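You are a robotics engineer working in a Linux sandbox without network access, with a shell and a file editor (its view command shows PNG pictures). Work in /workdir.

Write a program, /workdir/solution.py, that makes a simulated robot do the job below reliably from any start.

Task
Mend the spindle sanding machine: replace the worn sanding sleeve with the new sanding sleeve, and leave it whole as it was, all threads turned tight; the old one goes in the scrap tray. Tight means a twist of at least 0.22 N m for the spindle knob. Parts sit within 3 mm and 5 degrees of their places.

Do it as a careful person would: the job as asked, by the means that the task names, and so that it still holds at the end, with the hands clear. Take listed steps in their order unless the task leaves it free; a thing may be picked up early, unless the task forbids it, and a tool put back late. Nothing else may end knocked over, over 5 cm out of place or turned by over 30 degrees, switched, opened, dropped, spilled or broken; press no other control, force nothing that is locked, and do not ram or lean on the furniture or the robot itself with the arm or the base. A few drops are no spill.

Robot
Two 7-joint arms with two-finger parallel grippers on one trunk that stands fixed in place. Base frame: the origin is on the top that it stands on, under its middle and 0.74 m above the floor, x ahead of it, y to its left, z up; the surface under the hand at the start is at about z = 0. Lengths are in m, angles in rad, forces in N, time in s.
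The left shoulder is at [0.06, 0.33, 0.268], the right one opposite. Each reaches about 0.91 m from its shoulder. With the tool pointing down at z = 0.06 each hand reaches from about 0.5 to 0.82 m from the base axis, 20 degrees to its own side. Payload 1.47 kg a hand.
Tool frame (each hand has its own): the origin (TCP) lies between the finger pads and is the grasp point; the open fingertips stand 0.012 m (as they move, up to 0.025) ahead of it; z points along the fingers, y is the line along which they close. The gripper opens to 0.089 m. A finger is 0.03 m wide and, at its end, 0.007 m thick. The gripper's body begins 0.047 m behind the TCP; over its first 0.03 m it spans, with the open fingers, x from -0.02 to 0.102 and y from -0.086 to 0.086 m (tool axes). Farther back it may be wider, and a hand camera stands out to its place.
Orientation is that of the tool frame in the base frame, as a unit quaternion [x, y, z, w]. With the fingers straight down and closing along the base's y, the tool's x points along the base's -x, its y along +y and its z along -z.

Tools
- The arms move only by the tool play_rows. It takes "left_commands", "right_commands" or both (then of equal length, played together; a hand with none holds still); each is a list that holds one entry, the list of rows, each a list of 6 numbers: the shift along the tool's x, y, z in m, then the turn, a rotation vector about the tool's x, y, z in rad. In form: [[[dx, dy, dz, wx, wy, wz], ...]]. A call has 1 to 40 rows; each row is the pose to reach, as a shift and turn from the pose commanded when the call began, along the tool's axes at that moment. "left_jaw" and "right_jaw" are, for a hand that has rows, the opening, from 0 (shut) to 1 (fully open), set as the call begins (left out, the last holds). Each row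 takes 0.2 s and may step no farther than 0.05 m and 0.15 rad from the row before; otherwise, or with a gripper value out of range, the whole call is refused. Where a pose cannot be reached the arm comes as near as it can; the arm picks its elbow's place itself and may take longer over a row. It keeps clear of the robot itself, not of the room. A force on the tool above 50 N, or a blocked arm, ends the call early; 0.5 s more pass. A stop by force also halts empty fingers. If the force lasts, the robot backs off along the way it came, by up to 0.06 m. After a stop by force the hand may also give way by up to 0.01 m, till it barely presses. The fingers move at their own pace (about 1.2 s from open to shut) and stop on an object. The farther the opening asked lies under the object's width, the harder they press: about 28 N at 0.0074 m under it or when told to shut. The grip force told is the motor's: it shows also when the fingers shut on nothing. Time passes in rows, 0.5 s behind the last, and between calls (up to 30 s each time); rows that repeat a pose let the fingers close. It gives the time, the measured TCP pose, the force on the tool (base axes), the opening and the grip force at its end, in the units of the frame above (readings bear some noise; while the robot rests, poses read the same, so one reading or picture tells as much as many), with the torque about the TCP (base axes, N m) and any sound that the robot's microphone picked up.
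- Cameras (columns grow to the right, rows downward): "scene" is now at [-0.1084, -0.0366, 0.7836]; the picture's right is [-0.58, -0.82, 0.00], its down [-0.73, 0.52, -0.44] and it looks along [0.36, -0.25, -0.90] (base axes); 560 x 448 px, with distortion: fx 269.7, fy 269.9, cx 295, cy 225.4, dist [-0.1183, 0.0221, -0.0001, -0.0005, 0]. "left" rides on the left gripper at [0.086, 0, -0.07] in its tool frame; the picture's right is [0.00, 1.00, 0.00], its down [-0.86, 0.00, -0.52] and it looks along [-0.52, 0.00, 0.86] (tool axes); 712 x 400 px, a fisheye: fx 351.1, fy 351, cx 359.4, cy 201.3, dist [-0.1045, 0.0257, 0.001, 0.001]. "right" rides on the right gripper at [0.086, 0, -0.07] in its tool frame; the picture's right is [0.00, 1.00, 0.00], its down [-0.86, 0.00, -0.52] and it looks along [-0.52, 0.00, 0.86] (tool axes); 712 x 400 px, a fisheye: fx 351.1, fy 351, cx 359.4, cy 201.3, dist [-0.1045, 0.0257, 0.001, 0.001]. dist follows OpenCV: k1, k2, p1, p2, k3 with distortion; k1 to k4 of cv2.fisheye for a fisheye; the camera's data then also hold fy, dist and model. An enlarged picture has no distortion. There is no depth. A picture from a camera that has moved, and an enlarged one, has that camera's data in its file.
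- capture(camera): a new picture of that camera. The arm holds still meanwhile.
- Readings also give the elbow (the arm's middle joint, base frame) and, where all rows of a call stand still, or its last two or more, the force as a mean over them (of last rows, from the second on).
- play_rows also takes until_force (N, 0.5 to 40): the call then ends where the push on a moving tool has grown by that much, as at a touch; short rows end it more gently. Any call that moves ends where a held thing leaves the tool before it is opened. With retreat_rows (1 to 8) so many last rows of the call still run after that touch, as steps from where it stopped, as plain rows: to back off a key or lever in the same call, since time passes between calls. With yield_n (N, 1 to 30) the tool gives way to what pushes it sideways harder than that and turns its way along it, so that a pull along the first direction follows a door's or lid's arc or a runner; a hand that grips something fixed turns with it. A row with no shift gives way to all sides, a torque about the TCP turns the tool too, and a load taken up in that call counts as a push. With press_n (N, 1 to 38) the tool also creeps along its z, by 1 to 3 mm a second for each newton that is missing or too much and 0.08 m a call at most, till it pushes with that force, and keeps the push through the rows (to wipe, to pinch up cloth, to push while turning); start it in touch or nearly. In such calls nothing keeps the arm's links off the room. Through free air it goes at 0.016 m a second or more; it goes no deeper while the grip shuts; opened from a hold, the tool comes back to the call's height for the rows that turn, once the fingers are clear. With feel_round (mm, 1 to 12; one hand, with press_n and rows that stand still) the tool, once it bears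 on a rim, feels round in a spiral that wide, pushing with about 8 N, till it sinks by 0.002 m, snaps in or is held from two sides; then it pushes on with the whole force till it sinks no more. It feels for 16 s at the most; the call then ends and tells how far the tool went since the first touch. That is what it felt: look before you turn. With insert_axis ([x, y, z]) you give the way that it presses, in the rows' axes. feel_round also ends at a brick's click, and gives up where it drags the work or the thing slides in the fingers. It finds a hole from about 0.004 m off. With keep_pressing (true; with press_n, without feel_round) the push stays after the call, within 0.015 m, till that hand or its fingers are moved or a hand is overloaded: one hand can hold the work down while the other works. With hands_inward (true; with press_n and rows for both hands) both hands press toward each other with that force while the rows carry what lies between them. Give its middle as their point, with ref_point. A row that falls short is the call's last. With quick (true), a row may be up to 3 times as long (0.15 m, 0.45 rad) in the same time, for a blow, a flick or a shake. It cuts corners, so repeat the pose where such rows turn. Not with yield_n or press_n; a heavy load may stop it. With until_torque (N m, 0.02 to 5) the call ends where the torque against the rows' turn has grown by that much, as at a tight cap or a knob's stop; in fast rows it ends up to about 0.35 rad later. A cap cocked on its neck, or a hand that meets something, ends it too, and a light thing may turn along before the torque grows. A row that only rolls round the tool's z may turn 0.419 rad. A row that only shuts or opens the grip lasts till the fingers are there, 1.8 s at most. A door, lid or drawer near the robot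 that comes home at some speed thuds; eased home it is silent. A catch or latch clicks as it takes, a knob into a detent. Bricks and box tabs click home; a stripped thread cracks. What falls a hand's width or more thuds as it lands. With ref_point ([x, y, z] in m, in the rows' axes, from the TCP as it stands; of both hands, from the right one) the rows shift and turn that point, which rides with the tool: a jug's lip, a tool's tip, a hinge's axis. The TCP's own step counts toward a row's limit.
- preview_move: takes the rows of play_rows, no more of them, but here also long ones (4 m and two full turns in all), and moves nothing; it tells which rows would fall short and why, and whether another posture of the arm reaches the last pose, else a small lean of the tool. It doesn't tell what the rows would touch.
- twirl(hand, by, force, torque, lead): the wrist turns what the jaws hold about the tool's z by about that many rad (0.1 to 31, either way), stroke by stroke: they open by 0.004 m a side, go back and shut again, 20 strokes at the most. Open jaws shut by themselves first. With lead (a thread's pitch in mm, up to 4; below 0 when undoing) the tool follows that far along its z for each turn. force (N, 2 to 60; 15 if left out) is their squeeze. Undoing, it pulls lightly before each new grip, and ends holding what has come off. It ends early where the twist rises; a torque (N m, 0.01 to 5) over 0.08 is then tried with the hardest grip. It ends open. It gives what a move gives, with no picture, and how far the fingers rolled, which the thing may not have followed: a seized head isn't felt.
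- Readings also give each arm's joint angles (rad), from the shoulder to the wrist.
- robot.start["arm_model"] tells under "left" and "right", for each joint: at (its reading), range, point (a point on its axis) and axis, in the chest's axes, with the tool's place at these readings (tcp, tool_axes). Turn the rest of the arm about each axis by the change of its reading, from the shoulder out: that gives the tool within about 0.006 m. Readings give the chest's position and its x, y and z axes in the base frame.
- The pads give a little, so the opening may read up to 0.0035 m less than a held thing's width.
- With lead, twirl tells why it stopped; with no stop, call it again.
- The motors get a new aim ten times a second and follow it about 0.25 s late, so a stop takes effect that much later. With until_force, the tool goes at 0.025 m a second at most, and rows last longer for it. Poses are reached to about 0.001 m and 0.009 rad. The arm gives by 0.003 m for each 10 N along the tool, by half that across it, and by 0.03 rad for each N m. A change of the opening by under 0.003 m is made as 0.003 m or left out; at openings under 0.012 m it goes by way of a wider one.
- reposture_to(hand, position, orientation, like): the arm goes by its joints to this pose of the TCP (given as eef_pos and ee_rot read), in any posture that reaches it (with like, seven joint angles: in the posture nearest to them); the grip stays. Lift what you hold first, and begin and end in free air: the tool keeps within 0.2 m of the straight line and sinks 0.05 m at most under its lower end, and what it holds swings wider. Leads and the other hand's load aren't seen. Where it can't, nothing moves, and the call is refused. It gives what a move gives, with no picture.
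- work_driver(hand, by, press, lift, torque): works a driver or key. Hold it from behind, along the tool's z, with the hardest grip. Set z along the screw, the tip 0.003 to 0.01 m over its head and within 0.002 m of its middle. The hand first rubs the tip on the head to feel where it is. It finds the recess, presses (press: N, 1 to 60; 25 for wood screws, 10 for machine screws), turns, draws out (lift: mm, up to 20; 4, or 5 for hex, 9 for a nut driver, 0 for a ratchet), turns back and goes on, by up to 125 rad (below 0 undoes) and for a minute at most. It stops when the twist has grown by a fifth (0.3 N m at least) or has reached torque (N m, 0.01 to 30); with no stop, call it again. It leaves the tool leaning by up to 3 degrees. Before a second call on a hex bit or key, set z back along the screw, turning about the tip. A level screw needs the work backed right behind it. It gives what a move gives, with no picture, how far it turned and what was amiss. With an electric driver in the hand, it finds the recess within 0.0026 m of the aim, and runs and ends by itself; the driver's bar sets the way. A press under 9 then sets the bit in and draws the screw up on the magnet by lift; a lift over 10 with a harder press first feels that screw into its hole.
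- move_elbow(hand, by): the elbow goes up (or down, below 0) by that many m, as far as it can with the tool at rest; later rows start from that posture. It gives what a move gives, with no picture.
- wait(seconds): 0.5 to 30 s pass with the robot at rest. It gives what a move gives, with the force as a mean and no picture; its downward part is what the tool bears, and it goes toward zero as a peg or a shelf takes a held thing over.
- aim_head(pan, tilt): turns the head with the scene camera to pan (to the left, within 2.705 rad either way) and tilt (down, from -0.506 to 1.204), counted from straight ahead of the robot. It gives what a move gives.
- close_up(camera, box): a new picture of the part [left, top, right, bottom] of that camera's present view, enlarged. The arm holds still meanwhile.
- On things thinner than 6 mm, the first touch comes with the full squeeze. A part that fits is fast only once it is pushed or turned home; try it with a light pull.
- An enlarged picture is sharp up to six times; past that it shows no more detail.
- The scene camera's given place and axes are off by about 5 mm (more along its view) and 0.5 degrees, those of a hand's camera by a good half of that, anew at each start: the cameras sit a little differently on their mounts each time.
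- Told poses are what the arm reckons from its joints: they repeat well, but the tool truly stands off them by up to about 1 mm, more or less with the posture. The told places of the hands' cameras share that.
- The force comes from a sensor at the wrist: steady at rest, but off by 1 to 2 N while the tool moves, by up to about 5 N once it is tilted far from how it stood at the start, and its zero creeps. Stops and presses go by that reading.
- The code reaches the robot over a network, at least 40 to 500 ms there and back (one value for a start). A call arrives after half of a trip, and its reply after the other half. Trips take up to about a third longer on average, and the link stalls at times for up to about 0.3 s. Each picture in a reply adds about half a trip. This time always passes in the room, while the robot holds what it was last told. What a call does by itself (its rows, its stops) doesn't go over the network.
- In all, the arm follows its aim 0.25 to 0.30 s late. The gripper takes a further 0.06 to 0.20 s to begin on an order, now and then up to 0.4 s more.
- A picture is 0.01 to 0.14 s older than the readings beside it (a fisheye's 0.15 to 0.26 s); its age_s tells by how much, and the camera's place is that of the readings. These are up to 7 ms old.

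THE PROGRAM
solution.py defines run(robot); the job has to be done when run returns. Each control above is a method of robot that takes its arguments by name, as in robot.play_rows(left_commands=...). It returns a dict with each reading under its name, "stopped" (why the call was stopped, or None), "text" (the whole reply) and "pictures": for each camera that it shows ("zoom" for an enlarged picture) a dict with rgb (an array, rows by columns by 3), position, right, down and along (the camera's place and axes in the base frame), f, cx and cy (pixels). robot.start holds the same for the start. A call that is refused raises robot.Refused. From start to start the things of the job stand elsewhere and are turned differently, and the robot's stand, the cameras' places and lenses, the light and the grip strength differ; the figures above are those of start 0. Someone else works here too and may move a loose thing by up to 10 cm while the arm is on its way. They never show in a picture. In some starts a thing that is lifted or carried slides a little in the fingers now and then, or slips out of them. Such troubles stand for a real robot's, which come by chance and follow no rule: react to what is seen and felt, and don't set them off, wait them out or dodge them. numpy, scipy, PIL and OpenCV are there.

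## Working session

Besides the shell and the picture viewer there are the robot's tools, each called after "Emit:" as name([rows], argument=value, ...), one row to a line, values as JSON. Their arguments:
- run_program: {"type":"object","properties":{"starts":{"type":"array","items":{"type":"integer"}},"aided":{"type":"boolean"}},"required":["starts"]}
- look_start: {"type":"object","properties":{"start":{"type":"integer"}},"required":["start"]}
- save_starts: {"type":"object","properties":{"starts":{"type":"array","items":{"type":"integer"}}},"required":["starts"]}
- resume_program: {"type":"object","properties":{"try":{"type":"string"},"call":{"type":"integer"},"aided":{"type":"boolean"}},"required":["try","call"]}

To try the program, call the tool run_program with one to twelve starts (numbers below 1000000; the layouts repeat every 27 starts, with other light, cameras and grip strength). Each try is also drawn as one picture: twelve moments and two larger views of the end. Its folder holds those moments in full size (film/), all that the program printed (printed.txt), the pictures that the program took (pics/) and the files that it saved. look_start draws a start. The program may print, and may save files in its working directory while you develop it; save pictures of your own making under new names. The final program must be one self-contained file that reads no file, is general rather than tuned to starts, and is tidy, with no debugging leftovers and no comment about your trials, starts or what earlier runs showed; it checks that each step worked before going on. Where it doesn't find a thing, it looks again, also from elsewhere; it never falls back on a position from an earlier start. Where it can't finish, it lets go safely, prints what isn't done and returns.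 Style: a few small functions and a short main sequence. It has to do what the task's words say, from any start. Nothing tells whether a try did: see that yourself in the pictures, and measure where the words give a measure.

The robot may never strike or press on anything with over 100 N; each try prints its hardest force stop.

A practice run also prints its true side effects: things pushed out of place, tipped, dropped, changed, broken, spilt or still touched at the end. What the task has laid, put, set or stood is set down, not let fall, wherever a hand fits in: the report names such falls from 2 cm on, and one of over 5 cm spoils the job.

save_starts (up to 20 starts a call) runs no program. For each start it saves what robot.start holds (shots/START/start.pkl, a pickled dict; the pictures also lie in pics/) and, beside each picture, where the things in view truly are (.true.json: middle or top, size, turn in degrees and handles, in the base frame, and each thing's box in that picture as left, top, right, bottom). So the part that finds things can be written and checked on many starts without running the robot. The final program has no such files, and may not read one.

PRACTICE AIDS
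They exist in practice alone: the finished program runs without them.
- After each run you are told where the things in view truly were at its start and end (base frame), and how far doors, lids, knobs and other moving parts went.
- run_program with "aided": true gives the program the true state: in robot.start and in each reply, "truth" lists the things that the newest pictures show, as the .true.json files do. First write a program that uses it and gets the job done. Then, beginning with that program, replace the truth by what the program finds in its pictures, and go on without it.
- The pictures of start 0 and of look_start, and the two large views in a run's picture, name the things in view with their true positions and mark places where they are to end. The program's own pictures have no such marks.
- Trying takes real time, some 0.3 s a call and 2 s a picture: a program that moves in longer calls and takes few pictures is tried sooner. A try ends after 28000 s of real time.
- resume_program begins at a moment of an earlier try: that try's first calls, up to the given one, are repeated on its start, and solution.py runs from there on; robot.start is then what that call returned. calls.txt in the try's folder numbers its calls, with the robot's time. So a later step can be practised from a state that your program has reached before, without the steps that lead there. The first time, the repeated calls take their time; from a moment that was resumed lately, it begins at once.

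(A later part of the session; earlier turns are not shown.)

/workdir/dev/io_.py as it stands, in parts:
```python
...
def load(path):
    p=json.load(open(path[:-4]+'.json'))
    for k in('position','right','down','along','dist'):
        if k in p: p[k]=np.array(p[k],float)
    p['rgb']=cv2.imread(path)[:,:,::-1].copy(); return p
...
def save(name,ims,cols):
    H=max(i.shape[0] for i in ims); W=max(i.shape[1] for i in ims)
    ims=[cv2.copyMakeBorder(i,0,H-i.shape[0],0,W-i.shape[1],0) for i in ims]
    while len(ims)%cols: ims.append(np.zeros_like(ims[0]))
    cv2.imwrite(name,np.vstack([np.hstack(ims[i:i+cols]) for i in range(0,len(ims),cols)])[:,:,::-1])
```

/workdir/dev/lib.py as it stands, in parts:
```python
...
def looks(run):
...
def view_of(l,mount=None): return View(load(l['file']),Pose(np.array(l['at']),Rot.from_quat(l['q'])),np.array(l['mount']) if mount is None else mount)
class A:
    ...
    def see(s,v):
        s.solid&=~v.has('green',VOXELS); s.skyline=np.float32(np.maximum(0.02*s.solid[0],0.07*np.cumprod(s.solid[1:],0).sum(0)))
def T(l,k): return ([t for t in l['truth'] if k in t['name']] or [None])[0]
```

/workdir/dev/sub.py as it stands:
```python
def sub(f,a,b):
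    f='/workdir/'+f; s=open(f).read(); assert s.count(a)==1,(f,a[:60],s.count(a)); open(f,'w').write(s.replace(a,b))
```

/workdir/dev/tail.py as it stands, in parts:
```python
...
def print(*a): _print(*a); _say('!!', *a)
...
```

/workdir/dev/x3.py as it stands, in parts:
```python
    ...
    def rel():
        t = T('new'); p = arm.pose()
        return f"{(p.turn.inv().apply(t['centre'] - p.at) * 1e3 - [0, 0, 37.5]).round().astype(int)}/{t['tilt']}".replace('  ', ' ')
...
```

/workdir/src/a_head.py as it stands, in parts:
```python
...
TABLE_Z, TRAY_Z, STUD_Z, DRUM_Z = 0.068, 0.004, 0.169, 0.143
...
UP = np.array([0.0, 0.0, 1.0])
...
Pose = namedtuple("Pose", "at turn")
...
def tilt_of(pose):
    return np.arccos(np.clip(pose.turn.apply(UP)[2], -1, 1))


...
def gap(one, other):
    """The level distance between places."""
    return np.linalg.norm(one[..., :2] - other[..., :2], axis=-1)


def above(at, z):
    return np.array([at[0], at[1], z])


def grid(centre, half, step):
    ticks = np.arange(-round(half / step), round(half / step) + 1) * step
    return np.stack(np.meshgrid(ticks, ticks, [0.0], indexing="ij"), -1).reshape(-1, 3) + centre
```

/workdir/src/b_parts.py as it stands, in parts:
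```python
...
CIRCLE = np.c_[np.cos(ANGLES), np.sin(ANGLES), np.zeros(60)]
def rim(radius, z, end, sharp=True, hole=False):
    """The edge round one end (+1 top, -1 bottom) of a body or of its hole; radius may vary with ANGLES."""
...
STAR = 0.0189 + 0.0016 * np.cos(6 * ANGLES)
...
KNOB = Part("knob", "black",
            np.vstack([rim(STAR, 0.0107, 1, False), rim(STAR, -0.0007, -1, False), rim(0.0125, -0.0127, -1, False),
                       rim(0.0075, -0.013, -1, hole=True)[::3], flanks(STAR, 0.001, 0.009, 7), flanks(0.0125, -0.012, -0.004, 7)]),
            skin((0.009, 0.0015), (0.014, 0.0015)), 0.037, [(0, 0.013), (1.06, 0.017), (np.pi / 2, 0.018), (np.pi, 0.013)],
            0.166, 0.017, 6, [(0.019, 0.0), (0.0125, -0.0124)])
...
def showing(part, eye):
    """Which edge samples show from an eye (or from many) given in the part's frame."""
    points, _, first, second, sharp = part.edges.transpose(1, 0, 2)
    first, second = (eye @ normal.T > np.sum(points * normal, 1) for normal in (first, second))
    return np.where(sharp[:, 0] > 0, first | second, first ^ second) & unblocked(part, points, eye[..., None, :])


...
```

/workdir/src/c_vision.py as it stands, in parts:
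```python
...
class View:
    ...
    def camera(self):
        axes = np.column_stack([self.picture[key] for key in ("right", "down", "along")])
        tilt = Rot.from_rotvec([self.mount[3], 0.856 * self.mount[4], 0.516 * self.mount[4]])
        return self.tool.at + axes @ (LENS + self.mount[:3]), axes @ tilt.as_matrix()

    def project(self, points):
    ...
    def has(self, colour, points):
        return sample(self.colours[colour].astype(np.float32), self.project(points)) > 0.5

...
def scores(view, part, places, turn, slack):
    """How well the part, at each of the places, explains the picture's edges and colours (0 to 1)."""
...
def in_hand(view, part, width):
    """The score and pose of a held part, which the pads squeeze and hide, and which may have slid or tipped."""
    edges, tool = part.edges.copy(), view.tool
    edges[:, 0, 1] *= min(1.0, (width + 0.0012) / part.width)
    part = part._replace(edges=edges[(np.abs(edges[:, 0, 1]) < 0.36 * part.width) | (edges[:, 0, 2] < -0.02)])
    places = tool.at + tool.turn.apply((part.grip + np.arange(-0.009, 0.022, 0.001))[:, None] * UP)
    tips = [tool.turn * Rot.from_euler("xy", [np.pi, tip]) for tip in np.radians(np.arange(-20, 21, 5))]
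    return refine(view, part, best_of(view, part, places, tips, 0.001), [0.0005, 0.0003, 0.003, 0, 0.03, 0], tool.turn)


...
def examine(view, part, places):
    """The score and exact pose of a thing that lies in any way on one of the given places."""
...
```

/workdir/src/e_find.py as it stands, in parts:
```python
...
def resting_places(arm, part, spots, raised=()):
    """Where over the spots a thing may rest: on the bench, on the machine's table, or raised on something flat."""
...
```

```bash
cd /workdir; cat dev/lib.py dev/tail.py dev/t24.py dev/t26.py dev/t15.py dev/x6.py dev/rb.py dev/resume.py dev/p.sh dev/sub.py; ls runs | tail -20
```

```text
import sys,time,glob; sys.path.insert(0,'/workdir/dev')
from io_ import load,save,truth
exec(''.join(open(f).read() for f in sorted(glob.glob('/workdir/src/*.py'))))
np.set_printoptions(precision=4,suppress=True,linewidth=200)
def draw(view,items,scale=1):
    im=cv2.resize(view.picture['rgb'],None,fx=scale,fy=scale,interpolation=cv2.INTER_CUBIC)
    for part,pose in items:
        if pose is None: continue
        e=part.edges[showing(part,pose.turn.inv().apply(view.camera()[0]-pose.at))]
        for u in view.project(pose.at+pose.turn.apply(e[:,0])): cv2.circle(im,tuple(((u+.5)*scale-.5).round().astype(int).tolist()),1,(0,255,255),-1)
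    return im
import json
PARTS={p.name:p for p in (DISC,TRAY,NEW,WORN,WASHER,KNOB)}
def looks(run):
    d=glob.glob(f'/workdir/runs/{run}*')[0]; L=json.load(open(glob.glob(d+'/**/looks.json',recursive=True)[0]))
    F=[f for f in sorted(glob.glob(d+'/pics/*_right.png')+glob.glob(d+'/pics/*_zoom.png'),key=lambda f:int(f.split('/')[-1].split('_')[0]))][-len(L):]
    for l,f in zip(L,F): l['file']=f
    D={}
    for l in L:
        n=l['n']
        while n in D: n+=.01
        D[n]=l
    return D
def view_of(l,mount=None): return View(load(l['file']),Pose(np.array(l['at']),Rot.from_quat(l['q'])),np.array(l['mount']) if mount is None else mount)
class A:
    def __init__(s): s.solid=np.ones(VOXELS.shape[:-1],bool); s.known={}
    def see(s,v):
        s.solid&=~v.has('green',VOXELS); s.skyline=np.float32(np.maximum(0.02*s.solid[0],0.07*np.cumprod(s.solid[1:],0).sum(0)))
def T(l,k): return ([t for t in l['truth'] if k in t['name']] or [None])[0]


# ======== dev logging
import time as _time, json as _json
np.set_printoptions(precision=4, suppress=True, linewidth=200)
_arm = [None]; _log = open('log.txt', 'w'); _print = print
def _say(*a): _print(*a, file=_log, flush=True)
def print(*a): _print(*a); _say('!!', *a)
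def _truth():
    T = _arm[0].state.get('truth') or []
    arm = _arm[0]; held = ''
    for t in T:
        if arm.held and arm.held.name.split()[0] in t['name']:
            p = arm.pose(); held = f"HELD {(p.turn.inv().apply(t['centre'] - p.at) * 1e3 - [0, 0, arm.held.grip * 1e3]).round(1)}/{t['tilt']} "
    return held + ' '.join(f"{t['name'][:4]}{t['centre']}/{t['tilt']}" for t in T if any(k in t['name'] for k in ('knob', 'washer', 'sanding sleeve')))
_call = Arm.call
_n = [0]
def _logged(self, name, **o):
    _arm[0] = self
    r = _call(self, name, **o); _n[0] += 1
    if 'right_eef_pos' in r:
        known = ('t:', 'left_', 'right_', 'chest', 'head', 'left joints allow', 'right joints allow')
        extra = [l[:150] for l in r['text'].split('\n') if not l.startswith(known) and l != r['stopped']]
        p = self.pose(); opts = {k: (round(v, 2) if isinstance(v, float) else v) for k, v in o.items() if 'commands' not in k and k not in ('like', 'orientation', 'position')}
        rows = len(o.get('right_commands', [[]])[0])
        _say(f"  #{_n[0]} {name[:4]}{rows} {opts or ''} t={r.get('t')} p={p.at} yaw={heading(p.turn):.3f} z={p.turn.apply(UP)[:2].round(3)} F={r.get('right_force')} T={r['right_torque'][2]} w={self.width} g={r.get('right_finger_force')} {'STOP ' + r['stopped'][:130] if r['stopped'] else ''} {extra or ''}")
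    elif name == 'preview_move':
        _say(f"  #{_n[0]} preview {r['text'][:160]}")
    else:
        _say(f"  #{_n[0]} {name} {_truth() if name == 'capture' else ''}")
    return r
Arm.call = _logged
def _wrap(name):
    f = globals()[name]
    def g(view, part, *a, **k):
        t = _time.process_time(); r = f(view, part, *a, **k)
        if name == 'search':
            _say(f" * search {part.name} n={len(r)}", r[np.argmax(r[:, 0])] if len(r) else '', f"({_time.process_time() - t:.1f}s)"); return r
        s, p = r; extra = ''
        if name == 'in_hand':
            tool = view.tool; extra = f" rel={(tool.turn.inv().apply(p.at - tool.at) * 1e3 - [0, 0, part.grip * 1e3]).round(1)} tip={np.degrees(tool.turn.inv().apply(p.turn.apply(UP))[:2]).round(1)}"
        _say(f" * {name} {part.name} {s:.2f}", '' if p is None else f"{p.at} tilt={np.degrees(tilt_of(p)):.0f} hd={heading(p.turn):.2f}", extra, f"({_time.process_time() - t:.1f}s)")
        return r
    globals()[name] = g
for _f in ('search', 'measure', 'on_spindle', 'in_hand', 'examine'): _wrap(_f)
def _step(name):
    f = globals()[name]
    def g(*a, **k):
        if name not in ('twist', 'threaded'): _say(f"== {name} {' '.join(x.name for x in a if isinstance(x, Part))} t={_arm[0].state.get('t') if _arm[0] else 0}")
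        if name == 'fetch': _say('   STATE', _json.dumps(dict(n=_n[0], mount=a[0].mount.tolist(), known={k: v.tolist() for k, v in a[0].known.items()}))); np.save(f'bare{_n[0]}.npy', a[0].solid)
        r = f(*a, **k)
        if name in ('twist', 'threaded'): _say('   ->', name, r)
        if name == 'calibrate': _say('   mount', _arm[0].mount * 1e3)
        return r
    globals()[name] = g
for _f in ('calibrate', 'fetch', 'unscrew', 'park', 'scrap', 'pick_up', 'stand_up', 'fit', 'screw_on', 'tighten', 'twist', 'threaded', 'let_go', 'check_tray'): _step(_f)

_looks = []
def _keep(name):
    f = getattr(Arm, name)
    def g(self, *a):
        v = f(self, *a)
        _looks.append(dict(n=_n[0], zoom=a[0].tolist() if a else None, at=v.tool.at.tolist(), q=v.tool.turn.as_quat().tolist(), mount=self.mount.tolist(), width=self.width, held=self.held and self.held.name, truth=_looks[-1]['truth'] if a else self.state.get('truth')))
        _json.dump(_looks, open('looks.json', 'w'))
        return v
    setattr(Arm, name, g)
_keep('look'); _keep('look_at')
exec(open('dev/lib.py').read())
# examine on all zoom looks: true part vs others
KEY={'knob':KNOB,'washer':WASHER,'new':NEW,'worn':WORN}
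for run in sys.argv[2:]:
    arm=A(); L=looks(run); arm.known={'machine':np.array([t for l in L.values() for t in [T(l,'machine')] if t][0]['centre'])}; good={}; bad=[]
    if run in ('041','042'): arm.solid[:]=np.load('runs/037_start1/bare21.npy')
    for l in L.values():
        v=view_of(l)
        if not l.get('zoom'): arm.see(v); continue
        near=np.array(l['zoom'])
        for k in sys.argv[1].split(','):
            t=T(l,k); s,p=examine(v,KEY[k],resting_places(arm,KEY[k],grid(above(near,0),.03,.002),(TRAY_Z,.012,.02)))
            if t and gap(np.array(t['centre']),near)<.03:
                e=np.abs(p.at-t['centre']).max()*1e3 if p else 99; wrong=p and abs(np.degrees(tilt_of(p))-t['tilt'])>8
                good.setdefault((k,t['tilt']),[]).append(f"{s:.2f}"+(f"(#{l['n']} e{e:.0f}{' WRONG' if wrong else ''})" if e>2.5 or wrong else ''))
            elif s>.3: bad.append(f"#{l['n']} {k} {s:.2f} {p.at.round(2)}")
    for k,g in good.items(): print(run,k,' '.join(g))
    print(run,'FALSE','; '.join(bad))
exec(open('dev/lib.py').read())
ims=[]
for run,n in (('042',15),('042',110),('041',50),('041',55),('041',78),('041',101),('037',108),('037',221)):
    L=looks(run); l=L[n if n in L else min(L,key=lambda k:abs(k-n) if L[k]['held'] else 999)]; v=view_of(l); c=np.array(T(l,'knob')['centre'])
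    s,p=in_hand(v,KNOB,l['width']) if l['held'] else examine(v,KNOB,grid(above(c,0),.01,.002)); print(n,round(s,2),p.at-c,round(tilt_of(p),2))
    u=v.project(c); r=int(.028*v.picture['f']/np.linalg.norm(c-v.camera()[0])); k=175/r
    im=cv2.resize(cv2.getRectSubPix(v.picture['rgb'],(2*r,2*r),tuple(u.tolist())),(350,350),interpolation=cv2.INTER_CUBIC); im=(255*(im/255)**.6).astype(np.uint8)
    e=KNOB.edges[showing(KNOB,p.turn.inv().apply(v.camera()[0]-p.at))]
    for q in v.project(p.at+p.turn.apply(e[:,0])): cv2.circle(im,tuple(((q-u)*k+174.5).round().astype(int).tolist()),1,(255,255,0),-1)
    ims.append(im)
save('dev/v.png',ims,4)
exec(open('dev/lib.py').read())
def T(l,k): return np.array([t for t in l['truth'] if k in t['name']][0]['centre'])
for run in ('024_start1','024_start2','024_start4','024_start5'):
    L=looks(run); out={}
    for n,l in L.items():
        v=view_of(l)
        if l['held']:
            part=PARTS[l['held']]; s,p=in_hand(v,part,l['width']); inv=v.tool.turn.inv(); d=inv.apply(p.at-T(l,l['held'].split()[0]))*1e3
            out.setdefault(l['held'],[]).append(f"{s:.1f}:{d[0]:.1f},{d[2]:.1f},{np.degrees(inv.apply(p.turn.apply(UP))[0]):.0f}")
        elif n>16 and any('knob' in t['name'] for t in l['truth']) and gap(T(l,'knob'),v.tool.at)<0.02:
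            k=T(l,'knob'); s,p=measure(v,KNOB,above(k,0.166 if k[2]>.1 else .013)); d=(p.at-k)*1e3
            out.setdefault('free',[]).append(f"{s:.1f}:{d[0]:.1f},{d[1]:.1f}")
    for k,o in out.items(): print(run[-1],k,' '.join(o))
def toss(arm, rng, at=None):
    """Drops the held part somewhere on the way."""
    angle = rng.choice([rng.uniform(0.5, 1.3), rng.uniform(-0.7, 0.3)], p=[0.85, 0.15]); r = rng.uniform(0.25, 0.42) if angle > 0.7 else rng.uniform(0.22, 0.32)
    at = np.r_[SHOULDER + r * np.array([np.cos(angle), np.sin(angle)]), 0.26] if at is None else at
    arm.travel(at); part, arm.held = arm.held, None; arm.known[part.name] = arm.aim.at
    v = rng.uniform(0.0, 0.03) * rng.choice([-1, 1]); w = rng.uniform(-0.06, 0.06)
    arm.play([[0, v * k, 0, 0, w * k, 0] for k in range(1, 5)], right_jaw=1.0); arm.call('wait', seconds=2)
    arm.rise(); arm.look(); t = T(part.name.split()[0]); print('drop', part.name, at[:2].round(3), t and (t['centre'], t['tilt']))
def run(robot):
    arm = resumed(robot); rng = np.random.default_rng(SEED); part = arm.held = PART
    for _ in range(N):
        toss(arm, rng); t0 = arm.state['t']
        ok = works(arm, fetch, part); print('fetched', ok, round(arm.state['t'] - t0))
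        if not ok: return
        arm.rise(); v = arm.look(); s, p = in_hand(v, part, arm.width); print('  in hand', round(s, 2), _truth()[:32])
# rb.py RUN CALL experiment.py [python text]: builds an experiment that resumes there
import sys,glob,json,numpy as np,base64,zlib,os
run,call=sys.argv[1],int(sys.argv[2]); d=glob.glob(f'/workdir/runs/{run}*')[0]
S=[json.loads(l[9:]) for l in open(d+'/log.txt') if l.startswith('   STATE')]; s=[x for x in S if x['n']<=call][-1]
b=base64.b64encode(zlib.compress(np.packbits(np.load(f"{d}/bare{s['n']}.npy")).tobytes())).decode()
open('/workdir/dev/_state.py','w').write(f"STATE={s!r}\nBARE={b!r}\n"+' '.join(sys.argv[4:])+'\n')
os.system(f'/workdir/dev/build.sh dev/resume.py dev/_state.py {sys.argv[3]}'); print([x['n'] for x in S])


def resumed(robot):
    """An Arm with the logged state RUN at or before call CALL."""
    arm = Arm(robot); _arm[0] = arm; arm.call('wait', seconds=0.5); arm.aim = arm.pose()
    arm.mount[:] = STATE['mount']; arm.known = {k: np.array(v) for k, v in STATE['known'].items()}
    import base64, zlib
    arm.solid[:] = np.unpackbits(np.frombuffer(zlib.decompress(base64.b64decode(BARE)), np.uint8))[:arm.solid.size].reshape(arm.solid.shape); arm.look()
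    return arm
def T(k): return ([t for t in _arm[0].state['truth'] if k in t['name']] or [None])[0]
#!/bin/bash
# p.sh run from to : compact print
sed -n "${2:-1},${3:-9999}p" /workdir/runs/$1*/log.txt | sed -E "s/ +/ /g; s/0\.([0-9])/.\1/g; s/\{'right_jaw': ([0-9.]+)\}/J\1/; s/\{'until_force': ([0-9.]+)\}/UF\1/; s/stopped in row ([0-9]+) \(right hand\): /r\1 /; s/the force on the tool changed.*/force/; s/ g=[0-9.]+//" | cut -c1-${W:-200}
def sub(f,a,b):
    f='/workdir/'+f; s=open(f).read(); assert s.count(a)==1,(f,a[:60],s.count(a)); open(f,'w').write(s.replace(a,b))
031_start41
031_start42
031_start43
031_start44
031_start45
031_start46
031_start47
031_start48
031_start49
032_start1
033_start2
034_start4
035_start5
036_start4
037_start1
038_start1
039_start1
040_start1
041_start1
042_start1
```

```bash
cd /workdir; python3 dev/t26.py; python3 - <<'E'
exec(open('dev/lib.py').read())
L=looks('042'); print([ (t['name'],t.get('size')) for t in L[15]['truth']])
E
```

```text
15 0.33 [-0.0016 -0.0005  0.    ] 1.57
110 0.38 [-0.0017 -0.0009  0.    ] 1.57
50 0.5 [-0.0009 -0.0007  0.    ] 1.57
55 0.78 [-0.0008  0.0002  0.    ] 1.57
78 0.66 [0.0001 0.0003 0.    ] 0.0
101 0.83 [-0.0009  0.0004  0.    ] 3.14
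108 0.73 [-0.0004  0.0004  0.    ] 0.0
221 0.67 [ 0.0003  0.0003 -0.0006] 0.09
[('new sanding sleeve', [0.044, 0.044, 0.075]), ('drum washer', [0.048, 0.048, 0.009]), ('spindle knob', [0.037, 0.042, 0.026]), ('worn sanding sleeve', [0.044, 0.044, 0.075]), ('smooth mallet cheek', [0.058, 0.13, 0.019]), ('mallet core block', [0.058, 0.052, 0.019]), ('mallet handle', [0.3, 0.037, 0.019])]
```

View /workdir/dev/v.png

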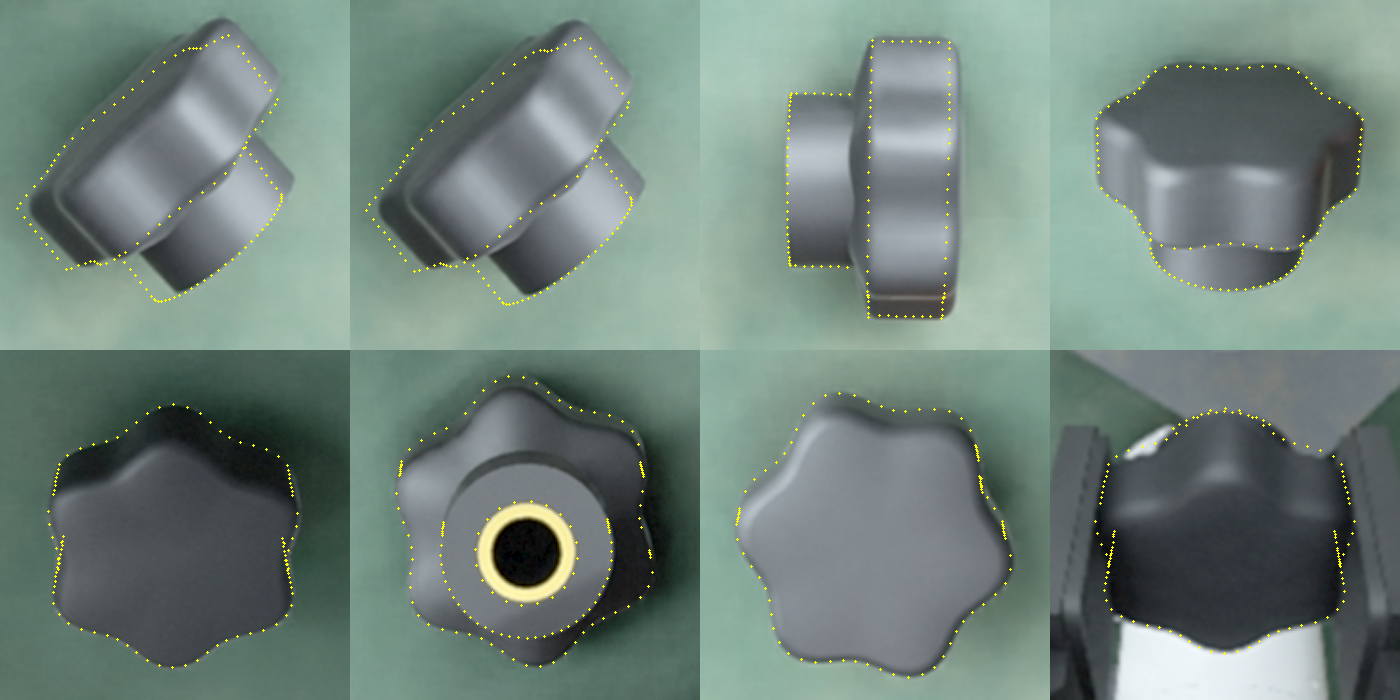

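```bash
cd /workdir; cp -r src old/src_0240; time python3 dev/t24.py knob 041 042 037 040 039
```

```text
041 ('knob', 90) 0.50 0.78
041 ('knob', 0) 0.69 0.66
041 ('knob', 180) 0.83 0.93 0.91 0.92 0.90 0.91 0.90 0.91 0.87 0.86 0.86 0.92
041 FALSE #14 knob 0.36 [ 0.31 -0.29  0.02]
042 ('knob', 90) 0.33 0.54 0.50 0.55
042 FALSE #32 knob 0.38 [ 0.41 -0.36  0.02]; #51 knob 0.31 [ 0.32 -0.28  0.04]; #54 knob 0.36 [ 0.42 -0.28  0.02]; #80 knob 0.31 [ 0.43 -0.2   0.04]; #134 knob 0.34 [ 0.43 -0.21  0.02]; #149 knob 0.32 [ 0.33 -0.2   0.04]; #154 knob 0.33 [ 0.42 -0.28  0.03]; #175 knob 0.41 [ 0.43 -0.28  0.03]; #181 knob 0.35 [ 0.41 -0.28  0.03]; #189 knob 0.36 [ 0.41 -0.32  0.04]; #197 knob 0.31 [ 0.33 -0.2   0.02]; #201 knob 0.36 [ 0.43 -0.28  0.02]; #213 knob 0.37 [ 0.42 -0.36  0.02]; #236 knob 0.38 [ 0.43 -0.28  0.03]; #247 knob 0.36 [ 0.33 -0.2   0.04]; #256 knob 0.32 [ 0.43 -0.36  0.03]; #261 knob 0.40 [ 0.42 -0.36  0.02]; #268 knob 0.35 [ 0.42 -0.36  0.03]; #272 knob 0.33 [ 0.31 -0.29  0.02]; #275 knob 0.35 [ 0.43 -0.28  0.03]; #280 knob 0.39 [ 0.46 -0.34  0.04]; #287 knob 0.37 [ 0.47 -0.38  0.02]; #298 knob 0.34 [ 0.45 -0.34  0.04]; #307 knob 0.34 [ 0.48 -0.37  0.02]; #328 knob 0.31 [ 0.51 -0.4   0.02]; #334 knob 0.31 [ 0.52 -0.39  0.02]; #342 knob 0.36 [ 0.63 -0.33  0.02]; #345 knob 0.35 [ 0.33 -0.2   0.04]; #354 knob 0.34 [ 0.45 -0.33  0.04]; #357 knob 0.35 [ 0.45 -0.3   0.04]
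037 ('knob', 0) 0.73 0.77 0.76
037 FALSE #21 knob 0.37 [0.2  0.09 0.03]; #155 knob 0.43 [ 0.22 -0.51  0.01]; #161 knob 0.40 [0.2  0.09 0.02]; #341 knob 0.39 [ 0.21 -0.5   0.03]
040 FALSE 
039 FALSE 
real	7m40.634s
user	11m27.596s
sys	0m1.107s
```

```bash
cd /workdir; cat > dev/t27.py <<'E'
exec(open('dev/lib.py').read())
import pickle
# cache (view-look, places, truth) for knob examine
want={'041':None,'042':[15,32,54,110,134,175,213,236,247,261,280,287,342,345],'037':[21,155,161,341]}
out=[]
for run,ns in want.items():
    arm=A(); L=looks(run); arm.known={'machine':np.array([t for l in L.values() for t in [T(l,'machine')] if t][0]['centre'])}
    if run in ('041','042'): arm.solid[:]=np.load('runs/037_start1/bare21.npy')
    k180=0
    for l in L.values():
        if not l.get('zoom'): arm.see(view_of(l)); continue
        near=np.array(l['zoom']); t=T(l,'knob'); true=t and gap(np.array(t['centre']),near)<.03
        if true and t['tilt']==180:
            k180+=1
            if k180>2: continue
        if true or l['n'] in (ns or [14]):
            out.append((run,l,resting_places(arm,KNOB,grid(above(near,0),.03,.002),(TRAY_Z,.012,.02)),t if true else None))
pickle.dump(out,open('dev/knobset.pkl','wb')); print(len(out))
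E
python3 dev/t27.py
cat > dev/t28.py <<'E'
exec(open('dev/lib.py').read())
import pickle
if len(sys.argv)>1: exec(open(sys.argv[1]).read())
for run,l,places,t in pickle.load(open('dev/knobset.pkl','rb')):
    v=view_of(l); t0=time.process_time(); s,p=examine(v,KNOB,places)
    if p is None: continue
    ring=p.at+CIRCLE*0.03
    print(run,l['n'],'TRUE '+str(t['tilt']) if t else 'false',f"{s:.2f} tilt={np.degrees(tilt_of(p)):.0f}",(1e3*(p.at-t['centre'])).round(1) if t else p.at.round(3),f"green={np.mean(v.has('green',ring)):.2f} black={np.mean(v.has('black',ring)):.2f} {time.process_time()-t0:.1f}s")
E
time python3 dev/t28.py
```

```text
30
041 14 false 0.36 tilt=0 [ 0.314 -0.291  0.017] green=0.57 black=0.35 15.5s
041 50 TRUE 90 0.50 tilt=90 [-0.9 -0.7  0. ] green=1.00 black=0.00 1.1s
041 55 TRUE 90 0.78 tilt=90 [-0.8  0.2  0. ] green=1.00 black=0.00 1.6s
041 73 TRUE 0 0.69 tilt=0 [ 0.2 -0.3  0. ] green=1.00 black=0.00 1.7s
041 78 TRUE 0 0.66 tilt=0 [0.1 0.3 0. ] green=1.00 black=0.00 2.3s
041 101 TRUE 180 0.83 tilt=180 [-0.9  0.4  0. ] green=1.00 black=0.00 1.7s
041 106 TRUE 180 0.93 tilt=180 [-0.1 -0.2  0. ] green=1.00 black=0.00 2.0s
042 15 TRUE 90 0.33 tilt=90 [-1.6 -0.5  0. ] green=1.00 black=0.00 1.0s
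042 32 false 0.38 tilt=90 [ 0.412 -0.358  0.022] green=0.38 black=0.38 13.4s
042 54 false 0.36 tilt=0 [ 0.425 -0.281  0.025] green=0.18 black=0.45 9.9s
042 110 TRUE 90 0.54 tilt=90 [0.4 0.1 0. ] green=1.00 black=0.00 1.1s
042 134 false 0.34 tilt=90 [ 0.427 -0.206  0.022] green=0.25 black=0.20 3.8s
042 175 false 0.41 tilt=0 [ 0.426 -0.281  0.033] green=0.22 black=0.48 8.9s
042 213 false 0.37 tilt=90 [ 0.419 -0.357  0.018] green=0.38 black=0.42 23.3s
042 236 false 0.38 tilt=0 [ 0.429 -0.282  0.033] green=0.18 black=0.45 23.5s
042 241 TRUE 90 0.50 tilt=90 [0.2 0.1 0. ] green=1.00 black=0.00 1.0s
042 247 false 0.36 tilt=90 [ 0.33  -0.2    0.038] green=0.45 black=0.55 28.9s
042 261 false 0.40 tilt=61 [ 0.415 -0.359  0.021] green=0.37 black=0.40 20.7s
042 280 false 0.39 tilt=61 [ 0.459 -0.345  0.037] green=0.10 black=0.43 24.8s
042 287 false 0.37 tilt=0 [ 0.467 -0.375  0.025] green=0.28 black=0.45 23.8s
042 339 TRUE 90 0.55 tilt=90 [0.2 0.1 0. ] green=1.00 black=0.00 1.0s
042 342 false 0.36 tilt=90 [ 0.629 -0.332  0.018] green=0.35 black=0.53 7.2s
042 345 false 0.35 tilt=90 [ 0.33  -0.2    0.038] green=0.45 black=0.55 30.7s
037 21 false 0.37 tilt=180 [0.204 0.09  0.033] green=0.77 black=0.00 2.6s
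037 108 TRUE 0 0.73 tilt=0 [-0.5  0.3  0. ] green=1.00 black=0.00 1.6s
037 155 false 0.43 tilt=0 [ 0.221 -0.51   0.013] green=0.00 black=0.17 6.9s
037 161 false 0.40 tilt=180 [0.198 0.087 0.025] green=0.77 black=0.00 2.7s
037 211 TRUE 0 0.77 tilt=0 [0.9 0.1 0. ] green=1.00 black=0.00 1.5s
037 216 TRUE 0 0.76 tilt=0 [0.3 0.  0. ] green=1.00 black=0.00 2.1s
037 341 false 0.39 tilt=61 [ 0.213 -0.504  0.029] green=0.00 black=0.08 6.5s
real	2m51.062s
user	4m34.668s
sys	0m0.192s
```

```bash
cd /workdir; time python3 dev/t15.py 2>&1 | grep -E "knob|free"; python3 - <<'E'
import sys; sys.path.insert(0,'dev')
from sub import sub
sub('src/b_parts.py','rim(STAR, 0.0107, 1, False)','rim(STAR - 0.0004, 0.0118, 1, False)')
E
python3 dev/t15.py 2>&1 | grep -E "knob|free"
```

```text
1 free 0.8:0.3,-0.0 0.7:0.2,-0.0 0.7:-0.1,0.2 0.7:0.1,0.2 0.8:0.8,0.3 0.7:1.0,0.6
1 knob 0.6:1.2,-0.1,4 0.7:0.8,-0.7,5 0.7:-0.4,0.8,4 0.7:0.1,0.0,4
2 free 0.8:-0.4,0.2 0.7:0.0,-0.5 0.6:-1.0,-1.4 0.7:-0.0,-0.4 0.8:-0.6,-0.3 0.8:-0.2,0.2
2 knob 0.6:0.1,-0.6,3 0.7:0.1,0.2,4 0.7:-0.0,-1.1,3 0.7:0.8,-0.6,4
4 free 0.8:0.1,0.0 0.7:-0.2,-0.5 0.6:-0.8,-0.7 0.7:-0.3,-0.4 0.8:-0.4,0.5 0.7:0.1,0.5
4 knob 0.6:1.1,-0.5,4 0.7:1.0,-0.6,4 0.7:-0.0,-0.1,3 0.7:-0.2,0.0,3
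5 free 0.7:0.6,1.1 0.7:0.2,1.4
5 knob 0.6:2.0,-0.3,5 0.7:2.6,-0.1,4
1 free 0.7:0.5,0.1 0.7:0.1,0.1 0.7:-0.3,0.2 0.7:0.3,0.4 0.8:0.9,0.4 0.7:1.3,0.8
1 knob 0.6:0.5,1.0,4 0.7:-0.2,0.5,4 0.7:-1.2,2.1,5 0.6:-0.2,1.5,9
2 free 0.8:-0.2,0.4 0.7:0.1,-0.3 0.6:-1.1,-1.4 0.7:0.1,-0.2 0.8:-0.6,-0.2 0.8:0.1,0.3
2 knob 0.6:-0.7,0.5,3 0.7:-0.7,1.4,3 0.7:-1.0,0.3,3 0.7:-0.2,0.8,4
4 free 0.8:0.3,0.1 0.7:-0.1,-0.4 0.6:-1.1,-0.7 0.7:-0.2,-0.2 0.8:-0.3,0.5 0.7:0.4,0.7
4 knob 0.6:0.1,0.4,-1 0.7:-0.0,0.8,3 0.7:-1.0,1.2,3 0.7:-0.9,1.7,8
5 free 0.7:0.8,1.2 0.7:0.2,1.5
5 knob 0.6:1.0,1.0,6 0.6:2.7,-0.2,4
real	0m7.541s
user	0m7.540s
sys	0m0.175s
```

```bash
cd /workdir; python3 - <<'E'
import sys; sys.path.insert(0,'dev')
from sub import sub
sub('src/b_parts.py','rim(STAR - 0.0004, 0.0118, 1, False)','rim(STAR, 0.0107, 1, False)')
sub('src/c_vision.py','''    part = part._replace(edges=edges[(np.abs(edges[:, 0, 1]) < 0.36 * part.width) | (edges[:, 0, 2] < -0.02)])
''','''    open_rims = (np.abs(edges[:, 0, 1]) < 0.36 * part.width) & (edges[:, 1, 2] < 0.5)
    part = part._replace(edges=edges[open_rims | (edges[:, 0, 2] < -0.02)])
''')
E
python3 dev/t15.py 2>&1; diff <(sed -n '/^def unblocked/,/^def showing/p;/^KNOB/,/^def half/p;/^def in_hand/,/^def col/p' runs/037_start1/solution.py) <(sed -n '/^def unblocked/,/^def showing/p;/^KNOB/,/^def half/p;/^def in_hand/,/^def col/p' <(cat src/*.py)) | head -60
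```

```text
1 free 0.8:0.3,-0.0 0.7:0.2,-0.0 0.7:-0.1,0.2 0.7:0.1,0.2 0.8:0.8,0.3 0.7:1.0,0.6
1 knob 0.6:1.2,-0.1,4 0.7:0.8,-0.7,5 0.7:-0.4,0.8,4 0.7:0.1,0.0,4
1 washer 0.8:0.1,0.0,0 0.8:0.2,0.0,0 0.9:-0.0,0.4,1 0.7:0.4,0.6,-0 0.7:0.2,0.6,-0
1 worn sleeve 0.7:-1.1,1.0,-1 0.8:-2.2,2.3,-1
1 new sleeve 0.8:0.4,-1.2,0 0.8:1.3,-1.3,0
2 free 0.8:-0.4,0.2 0.7:0.0,-0.5 0.6:-1.0,-1.4 0.7:-0.0,-0.4 0.8:-0.6,-0.3 0.8:-0.2,0.2
2 knob 0.6:0.1,-0.6,3 0.7:0.1,0.2,4 0.7:-0.0,-1.1,3 0.7:0.8,-0.6,4
2 washer 0.8:-0.9,0.6,1 0.9:-0.1,0.8,1 0.7:-0.8,0.9,0 0.8:-0.5,0.5,0
2 worn sleeve 0.8:-1.8,1.2,-1 0.7:-2.3,1.2,-1
2 new sleeve 0.8:-0.8,0.5,-0 0.8:-0.6,-1.3,0
4 free 0.8:0.1,0.0 0.7:-0.2,-0.5 0.6:-0.8,-0.7 0.7:-0.3,-0.4 0.8:-0.4,0.5 0.7:0.1,0.5
4 knob 0.6:1.1,-0.5,4 0.7:1.0,-0.6,4 0.7:-0.0,-0.1,3 0.7:-0.2,0.0,3
4 washer 0.8:0.2,-0.0,-0 0.8:-0.6,-0.2,-0 0.7:0.0,0.4,0 0.7:0.4,0.3,-0
4 worn sleeve 0.7:-1.5,1.6,-1 0.7:-2.0,1.2,-1
4 new sleeve 0.8:-1.0,0.6,-0 0.8:-0.7,1.1,-0
5 free 0.7:0.6,1.1 0.7:0.2,1.4
5 knob 0.6:2.0,-0.3,5 0.7:2.6,-0.1,4
5 washer 0.8:1.5,0.1,-0 0.8:0.9,0.1,-0
5 worn sleeve 0.7:-0.1,1.5,-0 0.7:-1.4,1.4,-0
5 new sleeve 0.8:1.1,-0.6,-0 0.8:0.9,-1.0,-0
3,4c3,4
<                        rim(0.0075, -0.013, -1, hole=True)[::3]]),
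<             skin((0.009, -0.0015), (0.012, -0.0015)), 0.037, [(0, 0.013), (1.06, 0.017), (np.pi / 2, 0.018), (np.pi, 0.013)],
---
>                        rim(0.0075, -0.013, -1, hole=True)[::3], flanks(STAR, 0.001, 0.009, 7), flanks(0.0125, -0.012, -0.004, 7)]),
>             skin((0.009, 0.0015), (0.014, 0.0015)), 0.037, [(0, 0.013), (1.06, 0.017), (np.pi / 2, 0.018), (np.pi, 0.013)],
15c15
<         clear &= (np.abs(z - points[..., 2]) < 0.011) | (np.linalg.norm(crossing, axis=-1) > radius)
---
>         clear &= (share < 0) | (np.abs(z - points[..., 2]) < 0.002) | (np.linalg.norm(crossing, axis=-1) > radius)
24c24,25
<     part = part._replace(edges=edges[(np.abs(edges[:, 0, 1]) < 0.36 * part.width) | (edges[:, 0, 2] < -0.02)])
---
>     open_rims = (np.abs(edges[:, 0, 1]) < 0.36 * part.width) & (edges[:, 1, 2] < 0.5)
>     part = part._replace(edges=edges[open_rims | (edges[:, 0, 2] < -0.02)])
```

```bash
cd /workdir; cat > dev/t29.py <<'E'
exec(open('dev/lib.py').read())
if len(sys.argv)>1: exec(sys.argv[1])
for run in ('024_start1','024_start2','024_start4','024_start5','037_start1'):
    for n,l in looks(run).items():
        if l['held']!='knob': continue
        view=view_of(l); part=KNOB; width=l['width']
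        edges, tool = part.edges.copy(), view.tool
        edges[:, 0, 1] *= min(1.0, (width + 0.0012) / part.width)
        part = part._replace(edges=edges[(np.abs(edges[:, 0, 1]) < 0.36 * part.width) | (edges[:, 0, 2] < -0.02)])
        places = tool.at + tool.turn.apply((part.grip + np.arange(-0.009, 0.022, 0.001))[:, None] * UP)
        tips = [tool.turn * Rot.from_euler("xy", [np.pi, tip]) for tip in np.radians(np.arange(-20, 21, 5))]
        t=T(l,'knob'); rel=tool.turn.inv().apply(t['centre']-tool.at)*1e3
        print(run[-1],n,np.array([scores(view,part,places,t,0.001).max() for t in tips]).round(2),rel.round(1),t['tilt'])
E
python3 dev/t29.py;echo;  python3 dev/t29.py "KNOB=KNOB._replace(skin=skin((0.009, -0.0015), (0.012, -0.0015)))"
```

```text
1 90 [0.5  0.53 0.56 0.6  0.62 0.58 0.49 0.46 0.35] [-0.1  0.1 17.2] 0
1 94 [0.5  0.55 0.57 0.69 0.67 0.62 0.52 0.47 0.4 ] [ 0.8 -0.4 16.9] 0
1 203 [0.56 0.59 0.66 0.72 0.7  0.66 0.54 0.47 0.37] [ 0.3 -0.1 17. ] 0
1 205 [0.6  0.66 0.67 0.67 0.7  0.61 0.5  0.45 0.41] [ 0.2 -0.1 17.4] 0
2 95 [0.43 0.46 0.52 0.65 0.67 0.61 0.52 0.47 0.39] [ 0.8  0.6 17.3] 1
2 99 [0.49 0.53 0.59 0.72 0.74 0.67 0.55 0.51 0.44] [ 0.6  0.2 16.7] 0
2 205 [0.57 0.61 0.63 0.7  0.73 0.72 0.56 0.48 0.4 ] [ 0.6  0.3 17.7] 0
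2 207 [0.63 0.66 0.66 0.75 0.75 0.64 0.5  0.48 0.4 ] [-0.3  0.7 17.3] 0
4 88 [0.42 0.46 0.49 0.61 0.63 0.61 0.48 0.46 0.38] [-0.3  0.1 17.2] 0
4 92 [0.54 0.58 0.62 0.73 0.74 0.72 0.53 0.48 0.42] [-0.2 -0.1 17.2] 0
4 198 [0.58 0.6  0.63 0.7  0.71 0.65 0.54 0.48 0.38] [ 1.3  0.3 17.7] 0
4 200 [0.62 0.65 0.75 0.75 0.75 0.61 0.49 0.39 0.38] [ 1.6  0.  17.5] 0
5 97 [0.5  0.54 0.6  0.65 0.61 0.57 0.47 0.39 0.33] [-1.   0.6 19. ] 0
5 101 [0.5  0.53 0.61 0.68 0.68 0.64 0.5  0.44 0.41] [-1.3  0.4 19.1] 0
1 98 [0.52 0.58 0.62 0.72 0.74 0.69 0.56 0.46 0.38] [ 0.1  0.3 17.4] 0
1 222 [0.58 0.61 0.64 0.68 0.68 0.64 0.53 0.48 0.38] [ 0.3  0.1 16.6] 0
1 224 [0.57 0.62 0.69 0.77 0.75 0.7  0.58 0.54 0.46] [ 0.7 -0.1 17.3] 0

1 90 [0.5  0.53 0.56 0.6  0.62 0.58 0.49 0.46 0.35] [-0.1  0.1 17.2] 0
1 94 [0.5  0.55 0.57 0.69 0.67 0.62 0.52 0.47 0.4 ] [ 0.8 -0.4 16.9] 0
1 203 [0.56 0.59 0.66 0.72 0.7  0.66 0.54 0.47 0.37] [ 0.3 -0.1 17. ] 0
1 205 [0.6  0.66 0.67 0.67 0.7  0.61 0.5  0.45 0.41] [ 0.2 -0.1 17.4] 0
2 95 [0.43 0.46 0.52 0.65 0.67 0.61 0.52 0.47 0.39] [ 0.8  0.6 17.3] 1
2 99 [0.49 0.53 0.59 0.72 0.74 0.67 0.55 0.51 0.44] [ 0.6  0.2 16.7] 0
2 205 [0.57 0.61 0.63 0.7  0.73 0.72 0.56 0.48 0.4 ] [ 0.6  0.3 17.7] 0
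2 207 [0.63 0.66 0.66 0.75 0.75 0.64 0.5  0.48 0.4 ] [-0.3  0.7 17.3] 0
4 88 [0.42 0.46 0.49 0.61 0.63 0.61 0.48 0.46 0.38] [-0.3  0.1 17.2] 0
4 92 [0.54 0.58 0.62 0.73 0.74 0.72 0.53 0.48 0.42] [-0.2 -0.1 17.2] 0
4 198 [0.58 0.6  0.63 0.7  0.71 0.65 0.54 0.48 0.38] [ 1.3  0.3 17.7] 0
4 200 [0.62 0.65 0.75 0.75 0.75 0.61 0.49 0.39 0.38] [ 1.6  0.  17.5] 0
5 97 [0.5  0.54 0.6  0.65 0.61 0.57 0.47 0.39 0.33] [-1.   0.6 19. ] 0
5 101 [0.5  0.53 0.61 0.68 0.68 0.64 0.5  0.44 0.41] [-1.3  0.4 19.1] 0
1 98 [0.52 0.58 0.62 0.72 0.74 0.69 0.56 0.46 0.38] [ 0.1  0.3 17.4] 0
1 222 [0.58 0.61 0.64 0.68 0.68 0.64 0.53 0.48 0.38] [ 0.3  0.1 16.6] 0
1 224 [0.57 0.62 0.69 0.77 0.75 0.7  0.58 0.54 0.46] [ 0.7 -0.1 17.3] 0
```

```bash
cd /workdir; cat > dev/t30.py <<'E'
exec(open('dev/lib.py').read())
if len(sys.argv)>1: exec(sys.argv[1])
ims=[]
for run in ('024_start1','024_start2','024_start4','024_start5','037_start1'):
    o=[]
    for n,l in looks(run).items():
        if l['held']!='knob': continue
        v=view_of(l); s,p=in_hand(v,KNOB,l['width']); inv=v.tool.turn.inv(); c=np.array(T(l,'knob')['centre']); d=inv.apply(p.at-c)*1e3
        o.append(f"{s:.2f}:{d[0]:.1f},{d[2]:.1f},{np.degrees(inv.apply(p.turn.apply(UP))[0]):.0f}")
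        if len(o)==2:
          for p in (p,Pose(c,v.tool.turn*Rot.from_euler('x',np.pi))):
            u=v.project(c); r=int(.028*v.picture['f']/np.linalg.norm(c-v.camera()[0])); k=175/r
            im=cv2.resize(cv2.getRectSubPix(v.picture['rgb'],(2*r,2*r),tuple(u.tolist())),(350,350),interpolation=cv2.INTER_CUBIC); im=(255*(im/255)**.6).astype(np.uint8)
            e=KNOB.edges[showing(KNOB,p.turn.inv().apply(v.camera()[0]-p.at))]
            for q in v.project(p.at+p.turn.apply(e[:,0])): cv2.circle(im,tuple(((q-u)*k+174.5).round().astype(int).tolist()),1,(255,255,0),-1)
            ims.append(im)
    print(run[-1],' '.join(o))
save('dev/v.png',ims[:8],4)
E
python3 dev/t30.py "
def unblocked(part, points, eye):
    clear = np.ones(np.broadcast_shapes(points.shape, eye.shape)[:-1], bool)
    for radius, z in part.blocks:
        share = (z - points[..., 2]) / (eye[..., 2] - points[..., 2] + 1e-9)
        crossing = points[..., :2] + share[..., None] * (eye - points)[..., :2]
        clear &= (np.abs(z - points[..., 2]) < 0.011) | (np.linalg.norm(crossing, axis=-1) > radius)
    return clear
"; python3 dev/t30.py
```

```text
1 0.69:1.1,-0.7,0 0.74:0.8,-1.4,1 0.84:-0.2,0.0,-0 0.76:0.1,-0.6,-0
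2 0.72:0.2,-1.2,-0 0.81:0.2,-0.4,-0 0.83:0.0,-1.6,-0 0.84:0.9,-1.2,-0
4 0.71:1.1,-1.1,-0 0.81:0.8,-1.0,-0 0.82:0.1,-0.7,-1 0.82:-0.2,-0.5,-1
5 0.73:1.9,-1.0,-0 0.73:2.4,-0.3,1
1 0.82:0.2,-0.8,0 0.79:0.4,-0.1,0 0.83:0.1,-0.9,0
1 0.58:1.2,-0.1,4 0.66:0.8,-0.7,5 0.72:-0.4,0.8,4 0.67:0.1,0.0,4
2 0.58:0.1,-0.6,3 0.69:0.1,0.2,4 0.69:-0.0,-1.1,3 0.73:0.8,-0.6,4
4 0.57:1.1,-0.5,4 0.68:1.0,-0.6,4 0.66:-0.0,-0.1,3 0.71:-0.2,0.0,3
5 0.61:2.0,-0.3,5 0.65:2.6,-0.1,4
1 0.72:0.2,-0.3,4 0.67:0.4,0.6,5 0.75:-0.0,-0.3,4
```

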